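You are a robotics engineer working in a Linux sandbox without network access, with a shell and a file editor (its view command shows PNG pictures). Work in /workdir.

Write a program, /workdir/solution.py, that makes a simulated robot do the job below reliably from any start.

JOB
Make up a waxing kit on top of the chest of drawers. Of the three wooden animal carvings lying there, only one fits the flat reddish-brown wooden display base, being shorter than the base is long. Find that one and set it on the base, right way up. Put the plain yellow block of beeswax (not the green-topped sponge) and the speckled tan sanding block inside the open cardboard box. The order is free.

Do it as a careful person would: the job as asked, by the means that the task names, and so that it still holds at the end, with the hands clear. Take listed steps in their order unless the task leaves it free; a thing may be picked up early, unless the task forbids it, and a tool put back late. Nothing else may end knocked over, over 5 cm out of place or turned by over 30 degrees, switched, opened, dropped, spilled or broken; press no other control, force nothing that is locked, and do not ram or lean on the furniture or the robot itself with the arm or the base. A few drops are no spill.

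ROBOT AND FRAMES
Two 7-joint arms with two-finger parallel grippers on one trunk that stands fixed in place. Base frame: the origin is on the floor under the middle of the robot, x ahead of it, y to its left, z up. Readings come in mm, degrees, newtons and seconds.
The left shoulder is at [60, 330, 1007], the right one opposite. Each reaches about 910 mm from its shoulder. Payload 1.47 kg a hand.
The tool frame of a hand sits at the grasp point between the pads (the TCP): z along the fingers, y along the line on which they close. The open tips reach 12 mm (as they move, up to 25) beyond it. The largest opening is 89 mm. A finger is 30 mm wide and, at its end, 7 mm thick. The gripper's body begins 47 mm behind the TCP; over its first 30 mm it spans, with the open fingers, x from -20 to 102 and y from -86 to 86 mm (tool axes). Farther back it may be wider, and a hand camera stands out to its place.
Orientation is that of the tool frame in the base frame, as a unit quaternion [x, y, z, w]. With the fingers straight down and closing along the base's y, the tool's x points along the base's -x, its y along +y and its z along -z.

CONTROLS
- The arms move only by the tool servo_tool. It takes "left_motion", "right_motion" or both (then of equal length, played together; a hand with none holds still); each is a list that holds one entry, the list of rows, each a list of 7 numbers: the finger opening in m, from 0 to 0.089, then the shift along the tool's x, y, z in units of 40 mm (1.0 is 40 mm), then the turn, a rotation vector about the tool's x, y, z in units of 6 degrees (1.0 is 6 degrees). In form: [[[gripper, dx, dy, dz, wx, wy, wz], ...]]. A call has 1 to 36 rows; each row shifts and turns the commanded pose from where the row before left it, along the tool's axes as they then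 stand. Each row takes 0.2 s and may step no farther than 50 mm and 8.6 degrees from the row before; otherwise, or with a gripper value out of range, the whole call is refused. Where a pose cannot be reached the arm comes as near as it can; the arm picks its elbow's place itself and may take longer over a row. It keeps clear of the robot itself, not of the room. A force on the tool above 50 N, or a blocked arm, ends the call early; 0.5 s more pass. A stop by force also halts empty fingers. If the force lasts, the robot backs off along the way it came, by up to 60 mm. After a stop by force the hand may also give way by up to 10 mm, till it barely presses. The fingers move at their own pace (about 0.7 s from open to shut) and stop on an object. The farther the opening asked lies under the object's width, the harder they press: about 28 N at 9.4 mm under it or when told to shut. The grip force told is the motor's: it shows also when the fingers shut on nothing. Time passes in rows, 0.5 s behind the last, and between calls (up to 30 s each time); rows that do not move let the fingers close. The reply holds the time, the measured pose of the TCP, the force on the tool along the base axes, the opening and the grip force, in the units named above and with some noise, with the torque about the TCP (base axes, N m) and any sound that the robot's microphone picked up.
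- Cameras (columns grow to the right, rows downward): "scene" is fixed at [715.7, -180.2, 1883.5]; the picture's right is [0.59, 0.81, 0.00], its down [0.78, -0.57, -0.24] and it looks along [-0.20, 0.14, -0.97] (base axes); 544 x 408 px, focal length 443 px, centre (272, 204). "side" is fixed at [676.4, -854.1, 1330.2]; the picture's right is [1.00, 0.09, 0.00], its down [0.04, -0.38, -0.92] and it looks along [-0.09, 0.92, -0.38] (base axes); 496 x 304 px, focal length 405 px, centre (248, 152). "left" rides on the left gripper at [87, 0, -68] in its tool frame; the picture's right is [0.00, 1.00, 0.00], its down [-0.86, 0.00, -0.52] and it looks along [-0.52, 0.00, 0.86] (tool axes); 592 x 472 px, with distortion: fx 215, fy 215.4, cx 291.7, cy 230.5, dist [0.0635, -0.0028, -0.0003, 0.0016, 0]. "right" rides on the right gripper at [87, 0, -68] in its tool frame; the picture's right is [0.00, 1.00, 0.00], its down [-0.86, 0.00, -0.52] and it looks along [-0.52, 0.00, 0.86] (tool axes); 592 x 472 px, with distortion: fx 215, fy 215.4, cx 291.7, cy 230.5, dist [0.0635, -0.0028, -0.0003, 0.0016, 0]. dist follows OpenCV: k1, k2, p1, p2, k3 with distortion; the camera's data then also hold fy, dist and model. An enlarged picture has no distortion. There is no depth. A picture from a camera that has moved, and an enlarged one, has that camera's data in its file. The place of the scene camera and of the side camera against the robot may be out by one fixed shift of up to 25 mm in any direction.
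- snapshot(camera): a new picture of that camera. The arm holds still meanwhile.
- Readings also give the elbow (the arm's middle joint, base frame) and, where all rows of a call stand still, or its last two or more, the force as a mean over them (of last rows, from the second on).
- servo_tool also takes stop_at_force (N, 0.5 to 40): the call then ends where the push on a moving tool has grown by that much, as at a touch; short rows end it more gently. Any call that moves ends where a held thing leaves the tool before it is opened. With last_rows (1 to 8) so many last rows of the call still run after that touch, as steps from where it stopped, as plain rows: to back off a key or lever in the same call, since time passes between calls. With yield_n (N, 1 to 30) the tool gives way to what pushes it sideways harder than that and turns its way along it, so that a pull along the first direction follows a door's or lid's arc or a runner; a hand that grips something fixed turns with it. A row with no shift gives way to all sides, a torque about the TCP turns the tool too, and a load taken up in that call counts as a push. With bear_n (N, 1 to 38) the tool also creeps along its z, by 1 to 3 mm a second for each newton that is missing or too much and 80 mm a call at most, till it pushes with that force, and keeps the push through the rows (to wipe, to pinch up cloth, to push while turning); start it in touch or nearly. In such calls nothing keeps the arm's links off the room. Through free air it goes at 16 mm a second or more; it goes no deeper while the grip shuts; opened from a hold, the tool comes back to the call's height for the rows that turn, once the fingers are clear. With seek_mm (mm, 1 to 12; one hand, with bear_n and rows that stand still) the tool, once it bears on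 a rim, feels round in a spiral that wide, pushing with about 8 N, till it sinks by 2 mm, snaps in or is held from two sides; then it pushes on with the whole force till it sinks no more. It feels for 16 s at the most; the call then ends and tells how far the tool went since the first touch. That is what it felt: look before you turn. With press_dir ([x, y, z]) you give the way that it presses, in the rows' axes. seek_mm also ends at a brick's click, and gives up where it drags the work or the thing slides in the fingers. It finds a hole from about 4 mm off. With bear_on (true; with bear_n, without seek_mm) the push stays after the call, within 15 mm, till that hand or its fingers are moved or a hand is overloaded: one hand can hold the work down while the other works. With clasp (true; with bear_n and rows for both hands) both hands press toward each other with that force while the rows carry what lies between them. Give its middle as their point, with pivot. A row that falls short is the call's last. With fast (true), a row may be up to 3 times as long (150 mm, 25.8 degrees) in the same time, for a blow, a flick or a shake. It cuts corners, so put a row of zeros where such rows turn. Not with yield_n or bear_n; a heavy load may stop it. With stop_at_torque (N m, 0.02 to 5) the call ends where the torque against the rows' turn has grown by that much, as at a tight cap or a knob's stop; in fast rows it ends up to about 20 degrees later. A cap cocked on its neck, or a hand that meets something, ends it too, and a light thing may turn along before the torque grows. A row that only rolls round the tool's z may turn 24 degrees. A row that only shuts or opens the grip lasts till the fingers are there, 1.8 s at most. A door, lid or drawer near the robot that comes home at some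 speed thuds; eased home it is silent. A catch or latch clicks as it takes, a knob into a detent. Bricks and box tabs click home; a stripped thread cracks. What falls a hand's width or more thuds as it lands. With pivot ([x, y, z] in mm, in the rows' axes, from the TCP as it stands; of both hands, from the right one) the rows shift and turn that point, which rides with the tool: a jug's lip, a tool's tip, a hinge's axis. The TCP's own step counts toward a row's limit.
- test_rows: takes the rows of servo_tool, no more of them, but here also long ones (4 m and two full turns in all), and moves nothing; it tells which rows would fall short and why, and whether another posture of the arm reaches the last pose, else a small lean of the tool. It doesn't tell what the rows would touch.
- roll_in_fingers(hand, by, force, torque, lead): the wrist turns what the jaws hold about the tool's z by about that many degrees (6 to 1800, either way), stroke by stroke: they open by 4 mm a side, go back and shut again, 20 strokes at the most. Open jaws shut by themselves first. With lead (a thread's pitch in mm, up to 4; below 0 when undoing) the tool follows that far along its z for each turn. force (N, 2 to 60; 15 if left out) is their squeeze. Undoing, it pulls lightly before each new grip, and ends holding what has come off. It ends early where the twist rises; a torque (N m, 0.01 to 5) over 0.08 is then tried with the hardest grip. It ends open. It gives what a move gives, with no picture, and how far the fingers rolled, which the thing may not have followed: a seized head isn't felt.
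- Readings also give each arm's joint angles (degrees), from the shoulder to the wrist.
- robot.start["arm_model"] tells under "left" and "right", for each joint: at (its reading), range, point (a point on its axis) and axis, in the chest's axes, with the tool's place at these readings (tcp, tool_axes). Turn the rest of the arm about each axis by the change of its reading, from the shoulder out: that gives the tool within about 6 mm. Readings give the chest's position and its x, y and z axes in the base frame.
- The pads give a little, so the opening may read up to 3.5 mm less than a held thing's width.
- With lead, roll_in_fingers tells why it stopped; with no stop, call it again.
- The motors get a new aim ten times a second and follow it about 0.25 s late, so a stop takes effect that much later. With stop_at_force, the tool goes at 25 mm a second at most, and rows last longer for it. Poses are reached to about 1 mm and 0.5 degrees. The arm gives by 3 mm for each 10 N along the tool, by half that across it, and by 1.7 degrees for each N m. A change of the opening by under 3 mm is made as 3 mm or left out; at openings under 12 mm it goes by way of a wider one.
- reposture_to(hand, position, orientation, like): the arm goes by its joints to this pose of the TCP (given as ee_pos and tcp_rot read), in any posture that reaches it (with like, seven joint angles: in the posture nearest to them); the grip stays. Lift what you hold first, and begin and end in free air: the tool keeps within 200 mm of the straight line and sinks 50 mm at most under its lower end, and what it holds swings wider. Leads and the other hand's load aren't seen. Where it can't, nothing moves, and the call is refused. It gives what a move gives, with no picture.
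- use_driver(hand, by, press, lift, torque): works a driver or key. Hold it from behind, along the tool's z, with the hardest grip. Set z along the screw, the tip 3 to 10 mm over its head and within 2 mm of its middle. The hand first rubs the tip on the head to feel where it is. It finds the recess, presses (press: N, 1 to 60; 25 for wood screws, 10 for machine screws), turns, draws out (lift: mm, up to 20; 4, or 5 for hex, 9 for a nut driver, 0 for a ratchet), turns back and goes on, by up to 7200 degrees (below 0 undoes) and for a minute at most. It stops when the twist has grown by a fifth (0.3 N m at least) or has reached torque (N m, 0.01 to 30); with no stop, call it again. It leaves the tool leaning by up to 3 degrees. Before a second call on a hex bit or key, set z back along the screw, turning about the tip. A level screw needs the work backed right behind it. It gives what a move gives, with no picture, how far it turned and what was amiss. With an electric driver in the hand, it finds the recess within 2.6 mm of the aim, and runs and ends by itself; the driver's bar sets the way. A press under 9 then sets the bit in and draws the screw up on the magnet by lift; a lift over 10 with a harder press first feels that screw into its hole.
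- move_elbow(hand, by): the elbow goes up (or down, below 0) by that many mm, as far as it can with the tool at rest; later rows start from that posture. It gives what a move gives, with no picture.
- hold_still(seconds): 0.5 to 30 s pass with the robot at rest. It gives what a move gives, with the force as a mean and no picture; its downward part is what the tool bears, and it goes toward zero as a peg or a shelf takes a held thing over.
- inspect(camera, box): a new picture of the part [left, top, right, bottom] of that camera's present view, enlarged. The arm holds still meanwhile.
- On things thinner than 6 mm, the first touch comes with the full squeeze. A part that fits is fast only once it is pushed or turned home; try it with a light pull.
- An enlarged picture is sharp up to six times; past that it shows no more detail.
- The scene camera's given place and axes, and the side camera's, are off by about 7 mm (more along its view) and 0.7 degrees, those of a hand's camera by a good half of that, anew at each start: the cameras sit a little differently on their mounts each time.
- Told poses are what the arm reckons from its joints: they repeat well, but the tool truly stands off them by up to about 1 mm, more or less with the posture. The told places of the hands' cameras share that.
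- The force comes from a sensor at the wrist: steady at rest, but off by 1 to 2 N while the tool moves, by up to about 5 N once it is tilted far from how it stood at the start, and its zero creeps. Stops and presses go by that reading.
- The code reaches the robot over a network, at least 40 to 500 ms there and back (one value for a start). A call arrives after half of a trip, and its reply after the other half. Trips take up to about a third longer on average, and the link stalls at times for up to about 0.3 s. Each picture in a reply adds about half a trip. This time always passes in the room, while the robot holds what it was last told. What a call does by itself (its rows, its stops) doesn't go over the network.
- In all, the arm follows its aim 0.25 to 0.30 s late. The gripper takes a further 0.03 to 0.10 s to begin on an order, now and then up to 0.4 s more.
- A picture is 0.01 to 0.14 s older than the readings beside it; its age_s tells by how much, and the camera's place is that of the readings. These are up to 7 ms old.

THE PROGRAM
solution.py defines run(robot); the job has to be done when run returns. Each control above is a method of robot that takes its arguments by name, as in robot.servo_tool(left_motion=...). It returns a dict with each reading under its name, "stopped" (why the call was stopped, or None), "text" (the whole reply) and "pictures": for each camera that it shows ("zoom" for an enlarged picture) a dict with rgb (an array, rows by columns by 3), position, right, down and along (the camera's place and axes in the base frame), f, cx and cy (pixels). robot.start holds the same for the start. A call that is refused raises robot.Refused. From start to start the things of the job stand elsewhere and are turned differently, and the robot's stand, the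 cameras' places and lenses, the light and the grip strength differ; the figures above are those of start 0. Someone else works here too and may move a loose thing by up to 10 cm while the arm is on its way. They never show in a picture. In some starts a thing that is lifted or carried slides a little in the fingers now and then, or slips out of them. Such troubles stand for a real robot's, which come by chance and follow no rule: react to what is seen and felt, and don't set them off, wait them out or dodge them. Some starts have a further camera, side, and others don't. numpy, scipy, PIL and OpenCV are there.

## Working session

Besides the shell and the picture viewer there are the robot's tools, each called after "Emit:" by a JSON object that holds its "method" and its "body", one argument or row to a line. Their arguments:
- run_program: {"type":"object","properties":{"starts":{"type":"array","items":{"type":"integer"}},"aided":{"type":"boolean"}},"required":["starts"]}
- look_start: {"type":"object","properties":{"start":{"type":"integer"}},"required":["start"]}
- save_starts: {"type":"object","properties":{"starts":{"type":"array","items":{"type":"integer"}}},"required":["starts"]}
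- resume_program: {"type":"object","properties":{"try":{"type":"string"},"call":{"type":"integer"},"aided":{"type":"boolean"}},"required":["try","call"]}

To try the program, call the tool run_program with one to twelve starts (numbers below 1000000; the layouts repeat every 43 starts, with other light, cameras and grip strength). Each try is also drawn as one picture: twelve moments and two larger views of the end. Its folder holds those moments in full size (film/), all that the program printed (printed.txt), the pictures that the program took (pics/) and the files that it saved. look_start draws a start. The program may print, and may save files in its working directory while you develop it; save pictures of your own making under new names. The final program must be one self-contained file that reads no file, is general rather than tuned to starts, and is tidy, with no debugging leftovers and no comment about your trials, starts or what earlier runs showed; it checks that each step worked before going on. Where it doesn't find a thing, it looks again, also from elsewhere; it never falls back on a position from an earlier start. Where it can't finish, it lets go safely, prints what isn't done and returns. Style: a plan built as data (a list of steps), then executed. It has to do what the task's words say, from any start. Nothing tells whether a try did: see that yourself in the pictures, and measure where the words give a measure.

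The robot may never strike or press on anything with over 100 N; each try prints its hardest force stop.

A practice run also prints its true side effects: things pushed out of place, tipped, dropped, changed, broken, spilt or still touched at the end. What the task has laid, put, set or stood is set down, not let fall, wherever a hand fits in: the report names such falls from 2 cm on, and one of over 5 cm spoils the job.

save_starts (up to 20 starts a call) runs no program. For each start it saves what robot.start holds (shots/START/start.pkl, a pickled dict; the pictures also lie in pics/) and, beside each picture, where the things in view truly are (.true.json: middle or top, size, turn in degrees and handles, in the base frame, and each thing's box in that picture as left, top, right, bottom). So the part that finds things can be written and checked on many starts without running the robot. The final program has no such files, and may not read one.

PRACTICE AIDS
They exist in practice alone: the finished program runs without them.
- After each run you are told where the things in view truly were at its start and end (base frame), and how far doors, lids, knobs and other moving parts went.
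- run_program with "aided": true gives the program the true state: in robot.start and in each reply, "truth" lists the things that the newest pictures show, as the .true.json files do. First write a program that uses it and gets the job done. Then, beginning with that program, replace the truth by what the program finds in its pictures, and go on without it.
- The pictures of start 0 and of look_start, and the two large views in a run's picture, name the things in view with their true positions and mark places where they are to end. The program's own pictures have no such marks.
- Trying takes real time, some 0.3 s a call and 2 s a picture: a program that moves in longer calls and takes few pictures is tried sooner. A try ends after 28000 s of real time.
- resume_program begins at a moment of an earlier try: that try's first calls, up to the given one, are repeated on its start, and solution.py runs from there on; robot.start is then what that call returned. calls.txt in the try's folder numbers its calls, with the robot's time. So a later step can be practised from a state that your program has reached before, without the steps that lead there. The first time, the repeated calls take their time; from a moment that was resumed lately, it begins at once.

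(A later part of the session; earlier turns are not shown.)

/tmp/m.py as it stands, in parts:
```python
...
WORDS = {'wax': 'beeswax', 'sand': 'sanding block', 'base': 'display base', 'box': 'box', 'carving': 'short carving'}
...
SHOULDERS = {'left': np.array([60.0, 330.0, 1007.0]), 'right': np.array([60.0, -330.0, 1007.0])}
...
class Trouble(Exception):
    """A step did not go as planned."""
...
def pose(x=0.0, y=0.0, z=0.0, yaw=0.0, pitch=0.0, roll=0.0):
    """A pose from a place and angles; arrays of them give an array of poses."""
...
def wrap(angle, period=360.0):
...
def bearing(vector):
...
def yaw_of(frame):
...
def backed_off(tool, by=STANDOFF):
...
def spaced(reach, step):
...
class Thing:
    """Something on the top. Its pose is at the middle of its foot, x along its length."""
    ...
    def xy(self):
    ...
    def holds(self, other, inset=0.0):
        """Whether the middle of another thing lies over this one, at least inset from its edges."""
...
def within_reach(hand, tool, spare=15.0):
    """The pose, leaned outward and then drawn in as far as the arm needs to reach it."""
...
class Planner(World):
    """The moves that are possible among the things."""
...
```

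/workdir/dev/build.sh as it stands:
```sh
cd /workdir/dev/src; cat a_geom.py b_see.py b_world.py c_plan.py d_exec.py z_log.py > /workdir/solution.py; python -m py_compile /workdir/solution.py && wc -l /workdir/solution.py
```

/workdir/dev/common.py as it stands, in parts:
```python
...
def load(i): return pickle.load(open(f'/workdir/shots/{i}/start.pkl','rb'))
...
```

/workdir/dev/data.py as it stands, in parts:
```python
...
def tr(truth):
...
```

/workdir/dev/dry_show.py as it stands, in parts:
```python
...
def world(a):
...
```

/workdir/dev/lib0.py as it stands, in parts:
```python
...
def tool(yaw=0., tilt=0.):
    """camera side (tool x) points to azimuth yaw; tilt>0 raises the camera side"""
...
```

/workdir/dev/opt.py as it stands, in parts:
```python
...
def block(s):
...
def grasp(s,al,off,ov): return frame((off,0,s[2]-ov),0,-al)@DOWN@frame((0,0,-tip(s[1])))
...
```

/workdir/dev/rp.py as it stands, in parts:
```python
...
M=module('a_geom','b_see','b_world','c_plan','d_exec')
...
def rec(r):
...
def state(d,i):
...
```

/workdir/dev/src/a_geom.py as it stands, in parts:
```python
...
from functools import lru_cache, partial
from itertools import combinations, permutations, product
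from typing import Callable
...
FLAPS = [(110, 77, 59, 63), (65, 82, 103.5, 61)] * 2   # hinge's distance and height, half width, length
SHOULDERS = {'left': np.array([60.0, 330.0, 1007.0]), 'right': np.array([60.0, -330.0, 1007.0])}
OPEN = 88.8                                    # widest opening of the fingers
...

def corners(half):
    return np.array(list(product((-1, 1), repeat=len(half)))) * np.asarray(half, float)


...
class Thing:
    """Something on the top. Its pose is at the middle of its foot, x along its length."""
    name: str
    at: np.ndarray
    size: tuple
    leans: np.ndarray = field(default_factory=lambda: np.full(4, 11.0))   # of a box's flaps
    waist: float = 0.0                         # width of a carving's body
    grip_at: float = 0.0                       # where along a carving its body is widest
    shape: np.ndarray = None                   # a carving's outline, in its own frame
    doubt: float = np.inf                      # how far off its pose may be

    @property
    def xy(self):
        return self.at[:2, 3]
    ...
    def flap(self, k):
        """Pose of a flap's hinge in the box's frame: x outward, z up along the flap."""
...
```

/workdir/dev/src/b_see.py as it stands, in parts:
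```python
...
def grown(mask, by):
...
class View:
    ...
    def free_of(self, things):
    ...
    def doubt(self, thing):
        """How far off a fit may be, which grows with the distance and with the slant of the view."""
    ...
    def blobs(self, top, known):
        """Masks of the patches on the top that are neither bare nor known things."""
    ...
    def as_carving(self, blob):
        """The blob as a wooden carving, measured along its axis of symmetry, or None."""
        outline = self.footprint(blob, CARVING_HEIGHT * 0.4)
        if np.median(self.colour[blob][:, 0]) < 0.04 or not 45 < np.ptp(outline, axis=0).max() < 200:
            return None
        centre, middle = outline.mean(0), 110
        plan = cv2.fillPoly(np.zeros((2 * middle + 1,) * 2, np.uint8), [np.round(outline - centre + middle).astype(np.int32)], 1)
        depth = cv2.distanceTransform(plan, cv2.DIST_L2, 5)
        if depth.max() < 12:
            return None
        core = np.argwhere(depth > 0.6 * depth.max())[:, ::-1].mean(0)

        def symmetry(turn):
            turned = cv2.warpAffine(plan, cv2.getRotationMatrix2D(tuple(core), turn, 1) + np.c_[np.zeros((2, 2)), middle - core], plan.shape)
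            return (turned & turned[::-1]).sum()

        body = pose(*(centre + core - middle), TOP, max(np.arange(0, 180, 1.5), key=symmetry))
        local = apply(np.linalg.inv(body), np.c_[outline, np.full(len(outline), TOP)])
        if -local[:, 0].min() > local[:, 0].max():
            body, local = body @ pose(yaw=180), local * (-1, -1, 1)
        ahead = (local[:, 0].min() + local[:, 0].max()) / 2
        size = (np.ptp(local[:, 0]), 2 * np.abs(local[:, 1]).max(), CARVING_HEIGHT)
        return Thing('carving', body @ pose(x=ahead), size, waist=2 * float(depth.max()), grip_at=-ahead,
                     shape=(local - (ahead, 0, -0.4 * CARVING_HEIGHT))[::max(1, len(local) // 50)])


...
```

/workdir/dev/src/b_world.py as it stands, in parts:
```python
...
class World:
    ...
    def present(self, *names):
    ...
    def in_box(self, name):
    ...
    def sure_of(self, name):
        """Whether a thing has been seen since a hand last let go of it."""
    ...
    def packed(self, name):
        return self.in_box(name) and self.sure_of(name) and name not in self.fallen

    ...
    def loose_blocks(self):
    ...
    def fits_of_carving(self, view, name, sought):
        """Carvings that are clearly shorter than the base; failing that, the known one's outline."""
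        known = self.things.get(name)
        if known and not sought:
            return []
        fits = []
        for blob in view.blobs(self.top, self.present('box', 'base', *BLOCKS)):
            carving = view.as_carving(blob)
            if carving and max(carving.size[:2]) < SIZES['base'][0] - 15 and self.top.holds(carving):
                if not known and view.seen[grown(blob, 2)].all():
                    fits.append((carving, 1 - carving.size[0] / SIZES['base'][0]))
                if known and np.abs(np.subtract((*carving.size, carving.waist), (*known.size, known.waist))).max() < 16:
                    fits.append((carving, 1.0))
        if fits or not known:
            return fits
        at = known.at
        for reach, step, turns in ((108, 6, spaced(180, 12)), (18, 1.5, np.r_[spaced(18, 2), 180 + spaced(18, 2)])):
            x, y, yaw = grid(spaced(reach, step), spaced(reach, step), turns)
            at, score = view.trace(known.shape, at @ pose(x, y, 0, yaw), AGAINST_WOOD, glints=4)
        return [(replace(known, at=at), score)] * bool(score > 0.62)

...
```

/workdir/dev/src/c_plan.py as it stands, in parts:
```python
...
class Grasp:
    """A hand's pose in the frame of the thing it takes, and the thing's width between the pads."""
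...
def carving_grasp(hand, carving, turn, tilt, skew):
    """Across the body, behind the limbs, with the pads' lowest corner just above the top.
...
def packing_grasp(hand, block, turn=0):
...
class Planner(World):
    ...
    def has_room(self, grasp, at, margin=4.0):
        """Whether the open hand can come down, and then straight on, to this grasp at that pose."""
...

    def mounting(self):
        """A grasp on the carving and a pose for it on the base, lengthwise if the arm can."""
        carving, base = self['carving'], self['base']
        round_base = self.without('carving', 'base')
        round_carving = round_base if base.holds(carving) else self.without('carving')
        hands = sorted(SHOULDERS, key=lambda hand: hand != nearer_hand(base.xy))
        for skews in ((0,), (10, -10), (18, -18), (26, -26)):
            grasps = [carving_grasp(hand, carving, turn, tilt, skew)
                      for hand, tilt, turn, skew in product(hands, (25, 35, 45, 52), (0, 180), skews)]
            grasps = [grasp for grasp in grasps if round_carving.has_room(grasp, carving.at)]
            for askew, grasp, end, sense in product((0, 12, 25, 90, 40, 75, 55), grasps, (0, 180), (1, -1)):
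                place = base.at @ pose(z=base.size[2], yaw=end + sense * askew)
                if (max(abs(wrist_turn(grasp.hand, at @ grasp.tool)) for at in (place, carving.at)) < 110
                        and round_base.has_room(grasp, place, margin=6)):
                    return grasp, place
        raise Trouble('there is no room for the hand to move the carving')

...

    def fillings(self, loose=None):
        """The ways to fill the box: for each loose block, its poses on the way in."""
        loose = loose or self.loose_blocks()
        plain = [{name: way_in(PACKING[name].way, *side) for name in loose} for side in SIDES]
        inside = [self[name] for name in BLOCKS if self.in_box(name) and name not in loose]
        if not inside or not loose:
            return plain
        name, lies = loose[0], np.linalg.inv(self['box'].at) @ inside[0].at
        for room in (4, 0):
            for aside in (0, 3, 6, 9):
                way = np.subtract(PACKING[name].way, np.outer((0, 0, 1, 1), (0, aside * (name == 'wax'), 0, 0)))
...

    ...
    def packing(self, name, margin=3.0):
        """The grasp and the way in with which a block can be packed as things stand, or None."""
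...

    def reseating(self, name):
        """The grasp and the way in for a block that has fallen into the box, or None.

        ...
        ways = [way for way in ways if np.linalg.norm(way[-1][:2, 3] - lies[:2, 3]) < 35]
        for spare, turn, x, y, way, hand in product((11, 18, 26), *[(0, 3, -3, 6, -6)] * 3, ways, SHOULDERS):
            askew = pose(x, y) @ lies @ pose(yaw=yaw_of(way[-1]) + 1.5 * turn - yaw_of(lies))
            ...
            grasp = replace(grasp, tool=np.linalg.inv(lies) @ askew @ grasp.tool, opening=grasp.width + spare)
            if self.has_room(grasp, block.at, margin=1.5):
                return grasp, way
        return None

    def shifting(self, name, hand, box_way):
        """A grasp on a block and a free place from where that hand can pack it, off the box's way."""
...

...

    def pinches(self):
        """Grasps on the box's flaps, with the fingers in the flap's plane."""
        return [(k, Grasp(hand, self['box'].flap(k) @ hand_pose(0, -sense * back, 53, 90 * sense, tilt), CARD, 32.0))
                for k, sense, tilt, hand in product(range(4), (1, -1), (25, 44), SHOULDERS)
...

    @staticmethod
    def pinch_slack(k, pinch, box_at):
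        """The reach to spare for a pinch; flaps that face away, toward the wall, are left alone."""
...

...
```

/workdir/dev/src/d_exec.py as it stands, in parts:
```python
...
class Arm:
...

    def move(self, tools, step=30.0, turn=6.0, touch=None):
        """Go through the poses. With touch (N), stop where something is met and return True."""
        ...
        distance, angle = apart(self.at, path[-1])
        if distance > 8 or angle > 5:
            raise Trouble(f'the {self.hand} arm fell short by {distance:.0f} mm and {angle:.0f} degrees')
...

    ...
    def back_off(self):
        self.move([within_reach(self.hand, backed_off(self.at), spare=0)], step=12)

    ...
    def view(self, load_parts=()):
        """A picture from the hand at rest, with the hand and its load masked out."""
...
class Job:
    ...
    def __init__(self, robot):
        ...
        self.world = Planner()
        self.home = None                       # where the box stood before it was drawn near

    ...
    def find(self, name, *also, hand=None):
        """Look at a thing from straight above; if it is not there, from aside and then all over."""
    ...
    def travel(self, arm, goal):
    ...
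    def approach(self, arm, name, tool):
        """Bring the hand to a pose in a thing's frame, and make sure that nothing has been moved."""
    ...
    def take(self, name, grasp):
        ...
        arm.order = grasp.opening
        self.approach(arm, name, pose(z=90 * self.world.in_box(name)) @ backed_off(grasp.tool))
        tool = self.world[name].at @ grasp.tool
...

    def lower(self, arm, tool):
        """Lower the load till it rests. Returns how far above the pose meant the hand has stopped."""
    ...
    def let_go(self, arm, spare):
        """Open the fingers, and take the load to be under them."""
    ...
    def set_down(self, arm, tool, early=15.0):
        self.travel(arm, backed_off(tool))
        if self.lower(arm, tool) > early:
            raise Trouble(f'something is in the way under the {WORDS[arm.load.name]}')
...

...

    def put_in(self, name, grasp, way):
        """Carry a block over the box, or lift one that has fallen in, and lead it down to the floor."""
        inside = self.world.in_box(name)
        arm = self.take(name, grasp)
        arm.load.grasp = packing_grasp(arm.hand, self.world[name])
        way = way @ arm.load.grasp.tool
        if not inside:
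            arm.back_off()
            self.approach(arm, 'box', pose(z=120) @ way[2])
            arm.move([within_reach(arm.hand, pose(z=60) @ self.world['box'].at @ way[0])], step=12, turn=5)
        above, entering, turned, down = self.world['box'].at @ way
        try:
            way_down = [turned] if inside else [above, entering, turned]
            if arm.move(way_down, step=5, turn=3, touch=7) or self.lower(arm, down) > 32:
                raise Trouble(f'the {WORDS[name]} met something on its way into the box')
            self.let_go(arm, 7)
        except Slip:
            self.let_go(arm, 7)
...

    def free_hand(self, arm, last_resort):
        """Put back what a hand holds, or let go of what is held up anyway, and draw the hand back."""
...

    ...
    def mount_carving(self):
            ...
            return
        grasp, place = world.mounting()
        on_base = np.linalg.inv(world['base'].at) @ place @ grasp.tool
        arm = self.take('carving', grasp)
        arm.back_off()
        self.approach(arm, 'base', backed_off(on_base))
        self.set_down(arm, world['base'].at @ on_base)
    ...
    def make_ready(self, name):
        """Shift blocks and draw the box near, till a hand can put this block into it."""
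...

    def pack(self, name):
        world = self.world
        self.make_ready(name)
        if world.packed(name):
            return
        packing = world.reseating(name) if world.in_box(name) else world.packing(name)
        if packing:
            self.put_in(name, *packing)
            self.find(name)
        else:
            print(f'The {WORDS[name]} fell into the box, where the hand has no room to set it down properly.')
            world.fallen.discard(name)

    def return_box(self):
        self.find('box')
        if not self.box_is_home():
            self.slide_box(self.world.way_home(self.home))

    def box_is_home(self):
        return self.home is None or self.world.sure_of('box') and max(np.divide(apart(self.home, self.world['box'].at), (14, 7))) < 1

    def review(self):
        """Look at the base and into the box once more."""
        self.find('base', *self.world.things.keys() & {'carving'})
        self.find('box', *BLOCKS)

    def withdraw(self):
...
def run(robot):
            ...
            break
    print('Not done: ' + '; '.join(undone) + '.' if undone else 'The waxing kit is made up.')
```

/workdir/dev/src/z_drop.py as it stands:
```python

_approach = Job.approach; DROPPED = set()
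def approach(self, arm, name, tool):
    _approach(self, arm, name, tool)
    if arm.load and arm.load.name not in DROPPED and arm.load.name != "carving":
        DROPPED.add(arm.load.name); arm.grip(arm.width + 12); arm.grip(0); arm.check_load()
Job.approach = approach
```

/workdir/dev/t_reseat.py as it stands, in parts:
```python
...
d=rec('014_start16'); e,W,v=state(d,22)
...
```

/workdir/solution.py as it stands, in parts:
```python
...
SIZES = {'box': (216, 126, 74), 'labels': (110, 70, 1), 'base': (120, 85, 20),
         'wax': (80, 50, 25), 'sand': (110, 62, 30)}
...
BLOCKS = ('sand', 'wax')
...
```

View /workdir/view/g.png

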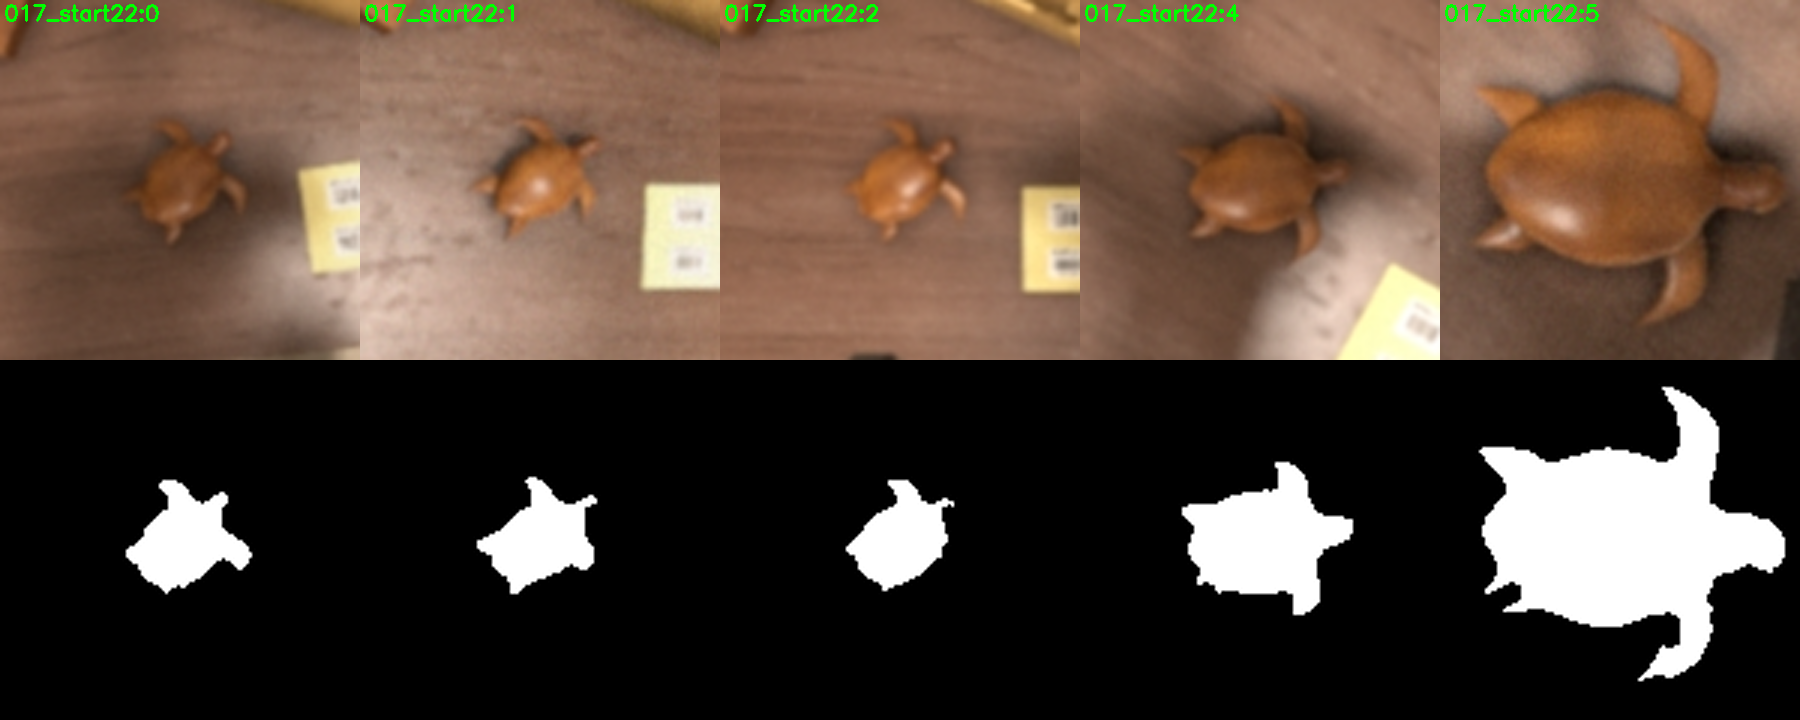

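```bash
cd /workdir/dev/src; python - <<'EOF'
def sub(f,a,b):
    s=open(f).read(); assert s.count(a)==1,(f,a,s.count(a)); open(f,'w').write(s.replace(a,b))
def cut(f,a,b,new):
    s=open(f).read(); i=s.index(a); j=s.index(b,i); open(f,'w').write(s[:i]+new+s[j:])
sub('b_see.py','''        core = np.argwhere(depth > 0.6 * depth.max())[:, ::-1].mean(0)
''','''        inner = np.argwhere(depth > 0.6 * depth.max())[:, ::-1]
        core, lengthwise = inner.mean(0), bearing(np.linalg.eigh(np.cov(inner.T))[1][:, 1])
''')
sub('b_see.py','max(np.arange(0, 180, 1.5), key=symmetry))','max(lengthwise + spaced(40, 1.5), key=symmetry))')
cut('b_world.py','''                if not known and view.seen''','''        if fits or not known:''','''                closer = not known or known.holds(carving) and view.doubt(carving) < known.doubt
                alike = known and np.allclose((*carving.size, carving.waist), (*known.size, known.waist), atol=16)
                if alike or closer and view.seen[grown(blob, 2)].all():
                    fits.append((carving, carving.waist / 1000))
''')
sub('d_exec.py','''    def move(self, tools, step=30.0, turn=6.0, touch=None):''','''    def move(self, tools, step=30.0, turn=6.0, touch=None, within=8.0):''')
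sub('d_exec.py','if distance > 8 or angle > 5:','if distance > within or angle > 5:')
sub('d_exec.py','backed_off(self.at), spare=0)], step=12)','backed_off(self.at), spare=0)], step=12, within=25)')
sub('c_plan.py','product((11, 18, 26), *[(0, 3, -3, 6, -6)] * 3, ways, SHOULDERS)','product((9, 18, 26), *[(0, 3, -3, 6, -6)] * 3, ways, SHOULDERS)')
sub('c_plan.py','''            if self.has_room(grasp, block.at, margin=1.5):
                return grasp, way''','''            if self.has_room(grasp, block.at, margin=1):
                return grasp, way''')
cut('d_exec.py','    def put_in(self','            self.let_go(arm, 7)\n        except','''    def put_in(self, name, grasp, way):
        """Carry a block over the box and lead it down to the floor; one that fell in comes out first."""
        arm = self.take(name, grasp)
        arm.load.grasp = packing_grasp(arm.hand, self.world[name])
        way = way @ arm.load.grasp.tool
        if not self.world.in_box(name):
            arm.back_off()
        elif arm.move(self.world['box'].at @ way[2::-1], step=5, turn=3, touch=7):
            raise Trouble(f'the {WORDS[name]} met something on its way out of the box')
        self.approach(arm, 'box', pose(z=120) @ way[2])
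        above, entering, turned, down = self.world['box'].at @ way
        arm.move([within_reach(arm.hand, pose(z=60) @ above)], step=12, turn=5)
        try:
            if arm.move([above, entering, turned], step=5, turn=3, touch=7) or self.lower(arm, down) > 32:
                raise Trouble(f'the {WORDS[name]} met something on its way into the box')
''')
EOF
cd ..; cat > t_axis.py <<'EOF'
from rp import *
R=[];O=[]
for f in sorted(glob.glob('/workdir/runs/01[2-9]_start*/data.pkl')+glob.glob('/workdir/runs/0[2-9]?_start*/data.pkl')):
    r=f.split('/')[-2]; d=rec(r); _,W,_=state(d,3)
    if W is None: continue
    for i,e in enumerate(d['data'][:9]):
        T=[t for t in e['truth'] or () if 'turtle carving' in t['name']]
        if e['load'] or (T and T[0]['centre'][2]>880): continue
        v=state(d,i)[2]
        for b in v.blobs(W.top,W.present('box','base','wax','sand')):
            t=v.as_carving(b); whole=v.seen[M.grown(b,2)].all()
            if not t or not W.top.holds(t): continue
            if T and np.linalg.norm(t.xy-T[0]['centre'][:2])<40:
                a=M.wrap(M.yaw_of(t.at)-T[0]['yaw']); R.append((abs(a),t.waist,*t.size[:2]))
                if abs(a)>8: print(r,i,np.round(t.size),round(t.waist),round(a),'doubt %.1f'%v.doubt(t),whole)
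            elif max(t.size[:2])<105: print('   other',r,i,t.xy.round(),np.round(t.size),round(t.waist),'doubt %.1f'%v.doubt(t),whole)
print(len(R),np.percentile(R,[0,50,90,100],axis=0).T.round(1))
EOF
OMP_NUM_THREADS=1 python t_axis.py; OMP_NUM_THREADS=1 python t_reseat.py
```

```text
012_start2 2 [ 78. 100.  24.] 31 38 doubt 3.8 False
   other 013_start10 2 [878. 327.] [65. 65. 24.] 28 doubt 10.2 True
013_start2 2 [77. 95. 24.] 31 31 doubt 3.8 False
013_start4 3 [46. 42. 24.] 26 -101 doubt 4.0 False
013_start4 6 [56. 71. 24.] 30 43 doubt 4.0 False
014_start11 1 [75. 66. 24.] 44 -26 doubt 4.2 False
014_start11 4 [53. 32. 24.] 25 -91 doubt 5.9 False
014_start12 5 [80. 56. 24.] 31 12 doubt 1.6 False
   other 014_start13 7 [669. 318.] [76. 60. 24.] 27 doubt 5.1 False
014_start14 0 [71. 55. 24.] 27 -76 doubt 3.7 False
014_start14 3 [76. 59. 24.] 25 -74 doubt 5.3 False
   other 014_start14 8 [263. 670.] [93. 60. 24.] 26 doubt 4.0 False
014_start16 1 [74. 60. 24.] 42 -21 doubt 4.3 False
   other 014_start16 5 [665. 312.] [69. 47. 24.] 30 doubt 6.5 False
   other 015_start18 5 [726. 372.] [99. 79. 24.] 34 doubt 3.8 False
   other 015_start18 8 [919. 361.] [73. 54. 24.] 26 doubt 4.3 False
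   other 015_start18 8 [763. 383.] [56. 50. 24.] 25 doubt 2.3 False
   other 015_start19 8 [883. 301.] [102.  66.  24.] 26 doubt 4.1 False
017_start21 2 [ 66. 112.  24.] 32 81 doubt 4.1 False
147 [[  0.    0.7   2.4 101.1]
 [ 24.8  46.4  48.   53.2]
 [ 46.1  78.8  82.6  87.1]
 [ 31.8  78.7  85.  112.2]]
sand -25 0 25 (180, 1) right 88 hand yaw 49 [18.  1.] to [40.  0.] 1.4s
sand -25 4 25 (180, 1) right 88 hand yaw 49 [11.  1.] to [40.  0.] 1.3s
sand -25 -4 25 (180, 1) none 1.5s
sand -25 0 15 (180, 1) right 88 hand yaw 49 [18.  7.] to [40.  0.] 1.4s
sand -25 0 33 (180, 1) right 80 hand yaw 44 [14.  3.] to [40.  0.] 0.6s
sand -40 0 40 (180, 1) right 71 hand yaw 44 [15.  1.] to [40.  0.] 0.1s
sand -20 10 10 (180, 1) none 1.5s
wax 46 0 47 (0, -1) none 1.4s
wax 46 0 47 (180, 1) none 1.4s
wax 46 8 40 (0, -1) right 59 hand yaw -47 [8. 1.] to [57. -4.] 0.0s
wax 46 8 40 (180, 1) right 59 hand yaw 47 [ 8. -1.] to [-57.  -4.] 0.0s
wax 50 -8 30 (0, -1) none 1.4s
wax 50 -8 30 (180, 1) none 1.5s
wax 50 0 15 (0, -1) none 1.4s
wax 50 0 15 (180, 1) none 1.4s
```

```bash
cd /workdir/dev/src; python - <<'EOF'
def sub(f,a,b):
    s=open(f).read(); assert s.count(a)==1,(f,a,s.count(a)); open(f,'w').write(s.replace(a,b))
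def cut(f,a,b,new):
    s=open(f).read(); i=s.index(a); j=s.index(b,i); open(f,'w').write(s[:i]+new+s[j:])
sub('b_see.py','if depth.max() < 12:','if depth.max() < 17:')
cut('b_world.py','''        fits = []
        for blob in view.blobs(self.top, self.present('box', 'base', *BLOCKS)):''','''        if fits or not known:''','''        fits, around = [], self.present('box', 'base', *BLOCKS)
        for blob in view.blobs(self.top, around):
            carving = view.as_carving(blob)
            if carving and max(carving.size[:2]) < SIZES['base'][0] - 15 and self.top.holds(carving):
                closer = view.doubt(carving) < (known.doubt * known.holds(carving) if known and self.sure_of(name) else 7)
                alike = known and np.allclose((*carving.size, carving.waist), (*known.size, known.waist), atol=16)
                if alike or closer and view.free_of(around)[grown(blob, 2)].all():
                    fits.append((carving, 1.0))
''')
EOF
cd ..; cat > t_survey.py <<'EOF'
from rp import *
for f in sorted(glob.glob('/workdir/runs/01[2-9]_start*/data.pkl')+glob.glob('/workdir/runs/0[2-9]?_start*/data.pkl')):
    r=f.split('/')[-2]; d=rec(r); _,W,_=state(d,3)
    if W is None: continue
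    T=[t for e in d['data'][:3] for t in e['truth'] or () if 'turtle carving' in t['name']][0]
    W.things.pop('carving',None); out=[]
    for i in range(3):
        v=state(d,i)[2]
        out+=[(i,round(np.linalg.norm(t.xy-T['centre'][:2])),round(M.wrap(M.yaw_of(t.at)-T['yaw']))) for t,s in W.fits_of_carving(v,'carving',True)]
    print(r,out)
EOF
OMP_NUM_THREADS=1 python t_survey.py;  sh build.sh; cat src/z_drop.py >> /workdir/solution.py
```

```text
012_start2 [(0, 4, 0), (1, 3, 0)]
012_start3 [(0, 5, 1), (1, 6, 0)]
013_start10 [(0, 5, -2), (2, 3, -1)]
013_start2 [(0, 3, 0), (1, 3, 0)]
013_start4 [(0, 2, 0), (1, 4, -1), (2, 2, 1)]
013_start5 [(0, 4, -1), (1, 2, 1), (2, 4, 0)]
013_start7 [(0, 4, -1), (1, 5, 0)]
013_start8 [(0, 3, -2), (1, 1, 0), (2, 6, 3)]
014_start11 [(0, 3, -1), (2, 3, -1)]
014_start12 [(0, 3, 0), (1, 4, 0), (2, 5, 1)]
014_start13 [(0, 1, -1), (1, 1, 0), (2, 4, 2)]
014_start14 [(1, 2, -1)]
014_start15 [(0, 4, -1), (1, 4, 0), (2, 4, 0)]
014_start16 [(0, 6, 0), (2, 4, -2)]
015_start17 [(0, 3, 0), (1, 2, 0), (2, 3, 0)]
015_start18 [(0, 3, 0), (1, 5, -1), (2, 5, 0)]
015_start19 [(0, 4, 1), (1, 4, 0), (2, 2, 2)]
017_start17 [(0, 3, 0), (1, 2, 0), (2, 2, 0)]
017_start21 [(0, 2, -1), (1, 2, 1)]
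017_start22 [(0, 3, 0), (1, 4, -2), (2, 5, 5)]
1566 /workdir/solution.py
```

Emit:
{"method": "run_program", "body": {
  "starts": [22,23],
  "aided": true
}}

```text
start 22: the program ran to its end; ended at 383 s after 233 calls; force stops 0; side effects: wax was dropped, not set down; sander was dropped, not set down; beeswax block was let fall 15 cm into its place; sanding block was let fall 16 cm into its place; picture: runs/018_start22/film.png
truly, at the start (base frame, mm): wooden turtle carving middle [627.0, -20.0, 872.0], turned -53.0 degrees; sanded display base middle [794.0, 88.0, 870.0], turned 59.0 degrees; beeswax block middle [747.0, -434.0, 872.0], turned 166.0 degrees; small mailer box top [836.0, -136.0, 863.0], turned -24.0 degrees; sanding block middle [724.0, -341.0, 875.0], turned 170.0 degrees; dolphin price label middle [572.0, -176.0, 861.0], turned -90.0 degrees; wooden stock whale carving middle [630.0, 239.0, 879.0], turned 0.0 degrees; turtle price label middle [572.0, -126.0, 861.0], turned -90.0 degrees; pasteboard of price labels middle [588.0, -151.0, 861.0], turned 0.0 degrees; shark price label middle [604.0, -176.0, 861.0], turned -90.0 degrees
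truly, at the end (base frame, mm): wooden turtle carving middle [794.0, 89.0, 892.0], turned -31.0 degrees; sanded display base middle [794.0, 88.0, 870.0], turned 59.0 degrees; beeswax block middle [891.0, -156.0, 876.0], turned -155.0 degrees; small mailer box top [835.0, -137.0, 863.0], turned -25.0 degrees; sanding block middle [799.0, -119.0, 879.0], turned -166.0 degrees
truly, parts that move: small mailer box first short flap turns from 0 (shut) to 110 (open) degrees: 98 at the start, 95.3 to 98 on the way, 95.3 at the end; small mailer box front long flap turns from 0 (shut) to 110 (open) degrees: 104 at the start, 104 to 104.1 on the way, 104.1 at the end; small mailer box back long flap turns from 0 (shut) to 110 (open) degrees: 100 at the start, 100 to 100.8 on the way, 100.8 at the end; small mailer box second short flap turns from 0 (shut) to 110 (open) degrees: 102 at the start, 102 to 102.1 on the way, 102.1 at the end; top chest drawer slides from 0 (shut) to 393 (open) mm: 0 at the start, 0 to 0 on the way, 0 at the end
Trying to put the sanding block in the box: the sanding block slipped out of the fingers.
Trying to put the beeswax in the box: the beeswax slipped out of the fingers.
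Trying to put the beeswax in the box: the beeswax is not where it was.
Trying to put the beeswax in the box: the beeswax is not where it was.
Trying to put the beeswax in the box: the beeswax is not where it was.
Trying to put the beeswax in the box: the beeswax is not where it was.
Trying to put the beeswax in the box: the beeswax is not where it was.
The beeswax fell into the box, where the hand has no room to set it down properly.
The waxing kit is made up.

start 23: the program ran to its end; ended at 365 s after 191 calls; force stops 0; side effects: mailer back was changed; wax was dropped, not set down; sander was dropped, not set down; beeswax block was let fall 15 cm into its place; sanding block was let fall 16 cm into its place; picture: runs/018_start23/film.png
truly, at the start (base frame, mm): wooden turtle carving middle [578.0, 35.0, 872.0], turned -88.0 degrees; sanded display base middle [765.0, 119.0, 870.0], turned -7.0 degrees; beeswax block middle [755.0, -382.0, 872.0], turned 139.0 degrees; small mailer box top [787.0, -180.0, 863.0], turned -84.0 degrees; sanding block middle [606.0, -366.0, 875.0], turned -60.0 degrees; dolphin price label middle [572.0, -156.0, 861.0], turned -90.0 degrees; turtle price label middle [572.0, -106.0, 861.0], turned -90.0 degrees; pasteboard of price labels middle [588.0, -131.0, 861.0], turned 0.0 degrees
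truly, at the end (base frame, mm): wooden turtle carving middle [767.0, 121.0, 892.0], turned -86.0 degrees; sanded display base middle [765.0, 119.0, 870.0], turned -7.0 degrees; beeswax block middle [784.0, -124.0, 876.0], turned -132.0 degrees; small mailer box top [787.0, -181.0, 863.0], turned -85.0 degrees; sanding block middle [791.0, -224.0, 879.0], turned 54.0 degrees
truly, parts that move: small mailer box first short flap turns from 0 (shut) to 110 (open) degrees: 98 at the start, 94.9 to 100.6 on the way, 100.6 at the end; small mailer box front long flap turns from 0 (shut) to 110 (open) degrees: 104 at the start, 102.7 to 104.1 on the way, 102.7 at the end; small mailer box back long flap turns from 0 (shut) to 110 (open) degrees: 100 at the start, 100 to 109.4 on the way, 109.3 at the end; small mailer box second short flap turns from 0 (shut) to 110 (open) degrees: 102 at the start, 102 to 102.1 on the way, 102.1 at the end; top chest drawer slides from 0 (shut) to 393 (open) mm: 0 at the start, 0 to 0 on the way, 0 at the end; second chest drawer slides from 0 (shut) to 393 (open) mm: 0 at the start, 0 to 0 on the way, 0 at the end
Trying to put the sanding block in the box: the sanding block slipped out of the fingers.
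Trying to put the beeswax in the box: the beeswax slipped out of the fingers.
Trying to put the beeswax in the box: the beeswax slipped out of the fingers.
The waxing kit is made up.
```

```bash
cd /workdir/dev; cat > t_flap.py <<'EOF'
from rp import *
for r in sys.argv[1:]:
    d=rec(r); print(r); last={}
    for i,e in enumerate(d['data']):
        if 'before' not in e or 'box' not in e['before']: continue
        W=M.Planner(M.Thing(**e['top']),{k:M.Thing(**v) for k,v in e['before'].items()}); b=W['box']
        nxt=d['data'][i+1] if i+1<len(d['data']) else e
        if 'box' not in e['sought'] or 'before' not in nxt: continue
        b=M.Thing(**nxt['before']['box']); tr=[np.nan]*4
        for t in e['truth']:
            if 'flap' in t['name']:
                p=t.get('centre',t.get('top')); k=int(round(M.wrap(M.bearing(np.array(p[:2])-b.xy)-M.yaw_of(b.at))/90))%4
                tr[k]=[v for kk,v in t.items() if kk in('at','angle','turned','joint','value','q')][:1] or t
        if i<9 and r==sys.argv[1]: print([t for t in e['truth'] if 'flap' in t['name']][:1])
        print(i,e['hand'],round(e['width']),'est',b.leans.round(1),'true',[x[0] if isinstance(x,list) else '-' for x in tr])
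EOF
python t_flap.py 014_start16 | cut -c1-400 | head -30
```

```text
014_start16
[{'name': 'small mailer box back long flap', 'centre': [760.0, -144.0, 973.0], 'handles': [[757.0, -147.0, 996.0]], 'moves': 'turns', 'axis': [0.69, -0.72, 0.0], 'pivot': [764.0, -140.0, 942.0], 'now': 100.0, 'shut_open': [0.0, 110.0]}]
8 right 89 est [ 9.2  9.6  8.6 16.7] true ['-', '-', '-', '-']
13 right 32 est [11.9  9.1 11.2 14.9] true ['-', '-', '-', '-']
14 right 89 est [ 5.6  8.9 10.  17. ] true ['-', '-', '-', '-']
16 right 62 est [ 5.6  8.4  8.1 14.2] true ['-', '-', '-', '-']
17 right 89 est [10.5 11.4  6.1 18.5] true ['-', '-', '-', '-']
18 right 89 est [ 5.6 11.3  9.6 18.8] true ['-', '-', '-', '-']
21 right 50 est [ 8.7 12.2  8.5 17. ] true ['-', '-', '-', '-']
22 right 88 est [ 5.5 10.9 11.1 18.8] true ['-', '-', '-', '-']
23 right 88 est [ 5.6 11.2 11.2 18.9] true ['-', '-', '-', '-']
24 right 32 est [ 8.9 10.6 13.  17.5] true ['-', '-', '-', '-']
25 right 89 est [ 1.7 11.3 11.  19.1] true ['-', '-', '-', '-']
27 right 89 est [ 1.7 11.3 11.  19.1] true ['-', '-', '-', '-']
```

```bash
cd /workdir/dev/src; python - <<'EOF'
def sub(f,a,b):
    s=open(f).read(); assert s.count(a)==1,(f,a,s.count(a)); open(f,'w').write(s.replace(a,b))
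def cut(f,a,b,new):
    s=open(f).read(); i=s.index(a); j=s.index(b,i); open(f,'w').write(s[:i]+new+s[j:])
cut('c_plan.py','    def reseating(self, name):','    def shifting(self','')
sub('c_plan.py','def fillings(self, loose=None):','def fillings(self):')
sub('c_plan.py','loose = loose or self.loose_blocks()','loose = self.loose_blocks()')
sub('c_plan.py',' if self.in_box(name) and name not in loose]',' if self.in_box(name)]')
sub('b_world.py',"self.in_box(name) and self.sure_of(name) and name not in self.fallen","self.in_box(name) and self.sure_of(name)")
cut('d_exec.py','    def put_in(self','    def free_hand(','')
cut('d_exec.py','    def pack(self, name):','    def return_box(','''    def pack(self, name):
        world = self.world
        self.make_ready(name)
        if world.in_box(name):
            return
        grasp, way = world.packing(name)
        arm = self.take(name, grasp)
        arm.back_off()
        arm.load.grasp = packing_grasp(arm.hand, world[name])
        way = way @ arm.load.grasp.tool
        self.approach(arm, 'box', pose(z=70) @ way[0])
        above, entering, turned, down = world['box'].at @ way
        arm.move([within_reach(arm.hand, pose(z=45) @ above)], step=12, turn=4)
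        try:
            if arm.move([above, entering, turned], step=5, turn=3, touch=7) or self.lower(arm, down) > 32:
                raise Trouble(f'the {WORDS[name]} met something on its way into the box')
            self.let_go(arm, 7)
        except Slip:
            self.let_go(arm, 7)
            raise
        finally:
            way_out = [tool for tool in (turned, entering, above) if tool[2, 3] > arm.at[2, 3] - 2]
            arm.move(way_out or [arm.at], step=10, turn=4)
        self.find(name, hand=arm.hand)

''')
sub('d_exec.py','''        self.approach(arm, name, pose(z=90 * self.world.in_box(name)) @ backed_off(grasp.tool))''','''        self.approach(arm, name, backed_off(grasp.tool))''')
# low set-down
sub('a_geom.py','''def corners(half):''','''def poised(tool):
    """The pose from which a load is lowered: back along the fingers, and only a little higher."""
    return backed_off(tool, 32 / -tool[2, 2])


def corners(half):''')
sub('d_exec.py','''        self.travel(arm, backed_off(tool))
        if self.lower''','''        self.travel(arm, poised(tool))
        if self.lower''')
sub('d_exec.py',"self.approach(arm, 'base', backed_off(on_base))","self.approach(arm, 'base', poised(on_base))")
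# pinch at the usual lean
sub('a_geom.py',"default_factory=lambda: np.full(4, 11.0))","default_factory=lambda: np.full(4, FLAP_LEAN))")
sub('a_geom.py',"SHOULDERS = {","FLAP_LEAN = 11.0                               # how far an open flap leans outward, give or take 3\nSHOULDERS = {")
sub('c_plan.py','''        """Grasps on the box's flaps, with the fingers in the flap's plane."""
        return [(k, Grasp(hand, self['box'].flap(k) @''','''        """Grasps on the box's flaps. A flap takes on the fingers' lean, so that is always the same."""
        box = Thing('box', pose(), SIZES['box'])
        return [(k, Grasp(hand, box.flap(k) @''')
sub('c_plan.py','''    def pinches(self):''','''    @staticmethod
    def pinches():''')
# vary the grasp
sub('c_plan.py','''    def mounting(self):
        """A grasp on the carving and a pose for it on the base, lengthwise if the arm can."""
''','''    def mounting(self, tries):
        """A grasp on the carving and a pose for it on the base, lengthwise if the arm can.

        The more tries there have been, the more the hand is leaned.
        """
''')
sub('c_plan.py','''        for skews in ((0,), (10, -10), (18, -18), (26, -26)):
            grasps = [carving_grasp(hand, carving, turn, tilt, skew)
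                      for hand, tilt, turn, skew in product(hands, (25, 35, 45, 52), (0, 180), skews)]''','''        tilts = np.roll((25, 35, 45, 52), -(tries // 2))
        for skews in ((0,), (10, -10), (18, -18), (26, -26)):
            grasps = [carving_grasp(hand, carving, turn, tilt, skew)
                      for hand, tilt, turn, skew in product(hands, tilts, (0, 180), skews)]''')
sub('d_exec.py','''        grasp, place = world.mounting()
''','''        grasp, place = world.mounting(next(self.mounting_tries))
''')
sub('d_exec.py','''        self.home = None                       # where''','''        self.mounting_tries = count()
        self.home = None                       # where''')
sub('a_geom.py','from itertools import combinations, permutations, product','from itertools import combinations, count, permutations, product')
sub('d_exec.py','''    print('Not done: ' +''','''    for name in job.world.fallen:
        print(f'The {WORDS[name]} slipped from the hand and lies where it fell.')
    print('Not done: ' +''')
EOF
grep -n "count\b" *.py | grep -v z_; cd ..; grep -n "mounting" dry.py; sed -i 's/mounting()/mounting(0)/' dry.py; sh build.sh
```

```text
a_geom.py:11:from itertools import combinations, count, permutations, product
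a_geom.py:88:    count = max(1, int(np.ceil(max(distance / step, angle / turn))))
a_geom.py:89:    share = np.arange(1, count + 1)[:, None] / count
a_geom.py:91:    out = np.tile(np.eye(4), (count, 1, 1))
b_see.py:67:    points = np.concatenate([np.linspace(a, b, count) for a, b, count in edges]) + (0, opening / 2, 0)
b_see.py:68:    ahead = points + np.concatenate([np.tile(np.subtract(b, a) / 100, (count, 1)) for a, b, count in edges])
b_see.py:251:        labels, count = ndimage.label(ndimage.binary_fill_holes(~grown(~grown(mask, 2), 2)))
b_see.py:252:        sizes = np.bincount(labels.ravel())
b_see.py:253:        return [labels == k for k in range(1, count + 1) if sizes[k] > 60]
b_world.py:177:        for count, thing in enumerate(sorted(found, key=lambda thing: thing.doubt)):
b_world.py:179:                self.things[count] = thing
c_plan.py:268:        for shifted in (names for count in range(len(loose) + 1) for names in combinations(loose, count)):
d_exec.py:120:        self.mounting_tries = count()
1553 /workdir/solution.py
```

```bash
cd /workdir/dev/src; python - <<'EOF'
def sub(f,a,b):
    s=open(f).read(); assert s.count(a)==1,(f,a,s.count(a)); open(f,'w').write(s.replace(a,b))
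sub('a_geom.py','combinations, count, permutations','combinations, permutations')
sub('d_exec.py','self.mounting_tries = count()','self.mounting_tries = 0')
sub('d_exec.py','''        grasp, place = world.mounting(next(self.mounting_tries))
''','''        grasp, place = world.mounting(self.mounting_tries)
        self.mounting_tries += 1
''')
EOF
cd ..; sh build.sh; cat dry.py
```

```text
1554 /workdir/solution.py
from data import *
import time,io,contextlib,multiprocessing as mp
M=module('a_geom','b_see','b_world','c_plan','d_exec')
def layout(i):
    T=truth(i); T.update({k:v for k,v in (truth(i+43) if i+43<60 else {}).items() if k not in T}); t=tr(T.values())
    if 'card' in t: card=M.pose(*t['card']['xy'],860,t['card']['yaw'])
    elif not any('price label' in k for k in T):
        v=M.View(load(i)['pictures']['scene']); pl=np.c_[tuple(M.grid(np.arange(550,700,4),np.arange(-300,100,4)))]
        f=max((v.refine(g,v.seen) for g in v.search(M.Thing('labels',M.pose(),M.SIZES['labels']),pl,v.seen)),key=lambda f:f[1])[0]
        card=M.pose(588 if f.xy[0]<605 else 638,f.xy[1],860)
    else:
        off={'dolphin':(-16,-25),'turtle':(-16,25),'shark':(16,-25),'whale':(16,25)}
        n=next(n for n in off if n+' price label' in T); l=T[n+' price label']; card=M.pose(*l['centre'][:2],860,l['yaw']+90)@M.pose(-off[n][0],-off[n][1])
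    th={n:M.Thing(n,M.pose(*o['xy'],860,o['yaw']),M.SIZES[n],doubt=2.) for n,o in t.items() if n in M.SIZES}
    th['labels']=M.Thing('labels',card@M.pose(yaw=90),M.SIZES['labels'],doubt=2.)
    th['carving']=M.Thing('carving',M.pose(*t['carving']['xy'],860,t['carving']['yaw'])@M.pose(2.5),(80,79,24),waist=46.,grip_at=-16.,doubt=2.)
    for k,(x,y,a,s) in enumerate(((42,390,0,(158,90,48)),(275,370,0,(160,80,48)),(160,510,90,(120,80,48)))): th[k]=M.Thing('obstacle',card@M.pose(x,y,0,a),s)
    tops=[]
    if abs(M.yaw_of(card))<5: tops=[M.Thing('top',M.pose(card[0,3]+161,y,860,90),(1006,503,0)) for y in(134,84,34,-16,-66)]
    else: tops=[M.Thing('top',card@M.pose(161,y,0,90),(1006,503,0)) for y in(230,200,170,140,110,80,50)]
    for top in tops:
        if all(top.holds(x,15) for x in th.values()) and top.holds(th['box'],60): break
    return top,th
class FakeArm(M.Arm):
    def __init__(s,job,hand): s.job,s.hand,s.order,s.load,s.parked,s.width=job,hand,M.OPEN,None,False,M.OPEN; s.at=M.hand_pose(350,150*(1 if hand=='left' else -1),1200,0,0)
    def move(s,tools,step=30,turn=6,touch=None):
        if M.slack(s.hand,np.array(tools)).min()<-8: raise M.Trouble('out of reach')
        s.parked=False; path=[s.at]
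        for t in tools: path+=list(M.between(path[-1],t,10,4))
        j=s.job; sl=M.slack(s.hand,np.array(path)).min(); j.slack=min(j.slack,sl)
        skip=[s.load.name] if s.load else []
        W=j.world.without(*skip,j.target); c=M.clearance(M.apply(np.array(path),M.hand_points(round(s.load.grasp.width if s.load else s.order))),W.solids())
        if c<j.clear[0]: j.clear=(c,j.ctx)
        s.at=path[-1]; return False
    def grip(s,o): s.order=min(o,M.OPEN); s.width=s.order or s.job.expect; return s.width
    def swing_to(s,t): s.at=t; s.parked=False; s.width=s.order=M.OPEN
class Dry(M.Job):
    def __init__(s,i,seed):
        s.arms={h:FakeArm(s,h) for h in M.SHOULDERS}; s.world=M.Planner(*layout(i)); s.home=None; s.slack=1e9; s.clear=(1e9,''); s.log=[]; s.target=None; s.ctx=''
        s.rng=np.random.default_rng([i,seed]); s.todo={n for n in('carving','wax','sand') if seed and s.rng.random()<.6}
    def survey(s): pass
    def observe(s,arm,*names):
        W=s.world; n=names[0]
        if n in s.todo and arm.at[2,3]<1060:
            s.todo.discard(n); t=W[n]
            for _ in range(100):
                a=s.rng.uniform(0,6.3); r=s.rng.uniform(40,100); at=M.pose(*(t.xy+r*np.array([np.cos(a),np.sin(a)])),860,M.yaw_of(t.at)+s.rng.uniform(-25,25))
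                if W.overhang(t,at).max()<0 and all(M.gap(at,t.size,o.at,o.size)>(20 if o.name=='box' else 8) for o in W.others(n)): W.things[n]=M.replace(t,at=at); s.log.append('~'+n); break
        for m in names:
            if m in W.things: W.things[m]=M.replace(W[m],doubt=2.)
        return True
    def take(s,name,grasp):
        s.expect=grasp.width; s.target=name; s.ctx=name; a=super().take(name,grasp)
        s.log.append(f'{name}:{grasp.hand[0]}'); return a
    def shift(s,*a): s.log.append('shift'); super().shift(*a)
    def slide_box(s,way): a=s.world['box'].xy; super().slide_box(way); s.log.append('%d'%np.linalg.norm(a-s.world['box'].xy))
def one(a):
    i,seed=a; t0=time.time(); j=Dry(i,seed); M.Job=lambda r:j; o=io.StringIO()
    with contextlib.redirect_stdout(o): M.run(None)
    L=o.getvalue().strip().split('\n'); tro={l.split(': ')[-1] for l in L[:-1] if 'not where' not in l}
    W=j.world; turn=round(abs(float(M.wrap(M.yaw_of(W['carving'].at)-M.yaw_of(W['base'].at),180))))
    return ('Not' in L[-1] or bool(tro) or j.slack<0 or j.clear[0]<-3), f"{i}/{seed} {'FAIL' if 'Not' in L[-1] else 'ok'} {' '.join(j.log)} t{turn} sl{j.slack:.0f} cl{j.clear[0]:.0f}{j.clear[1]} {time.time()-t0:.0f}s {tro or ''}"
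if __name__=='__main__':
    jobs=[(i,s) for s in eval(sys.argv[2]) for i in eval(sys.argv[1])]; n=0
    with mp.Pool(2) as p:
        for bad,l in p.imap(one,jobs):
            n+='FAIL' in l
            if bad or len(sys.argv)<4: print(l,flush=True)
    print(n,'failed of',len(jobs))
def draw(W,extra=(),txt=''):
    im=np.full((520,700,3),255,np.uint8); f=lambda P:np.c_[350-(P[:,1]-W.top.xy[1])*.55,260-(P[:,0]-W.top.xy[0]+50)*.55].astype(np.int32)
    for h,s in M.SHOULDERS.items():
        for r in(600,700,800): cv2.circle(im,tuple(f(s[None])[0].tolist()),int(r*.55),(220,220,220))
    for t,c in [(W.top,(0,0,0))]+[(t,{'wax':(220,180,0),'sand':(200,0,200),'box':(120,80,0),'base':(200,0,0),'carving':(0,150,0)}.get(t.name,(120,120,120))) for t in W.others()]+[(t,(0,0,255)) for t in extra]:
        cv2.polylines(im,[f(M.apply(t.at,t.outline()))],True,c,2 if c!=(0,0,255) else 1)
        if t.name=='carving': cv2.polylines(im,[f(M.apply(t.at,[(0,0,0),(50,0,0)]))],True,c,2)
    return label(im,txt)
```

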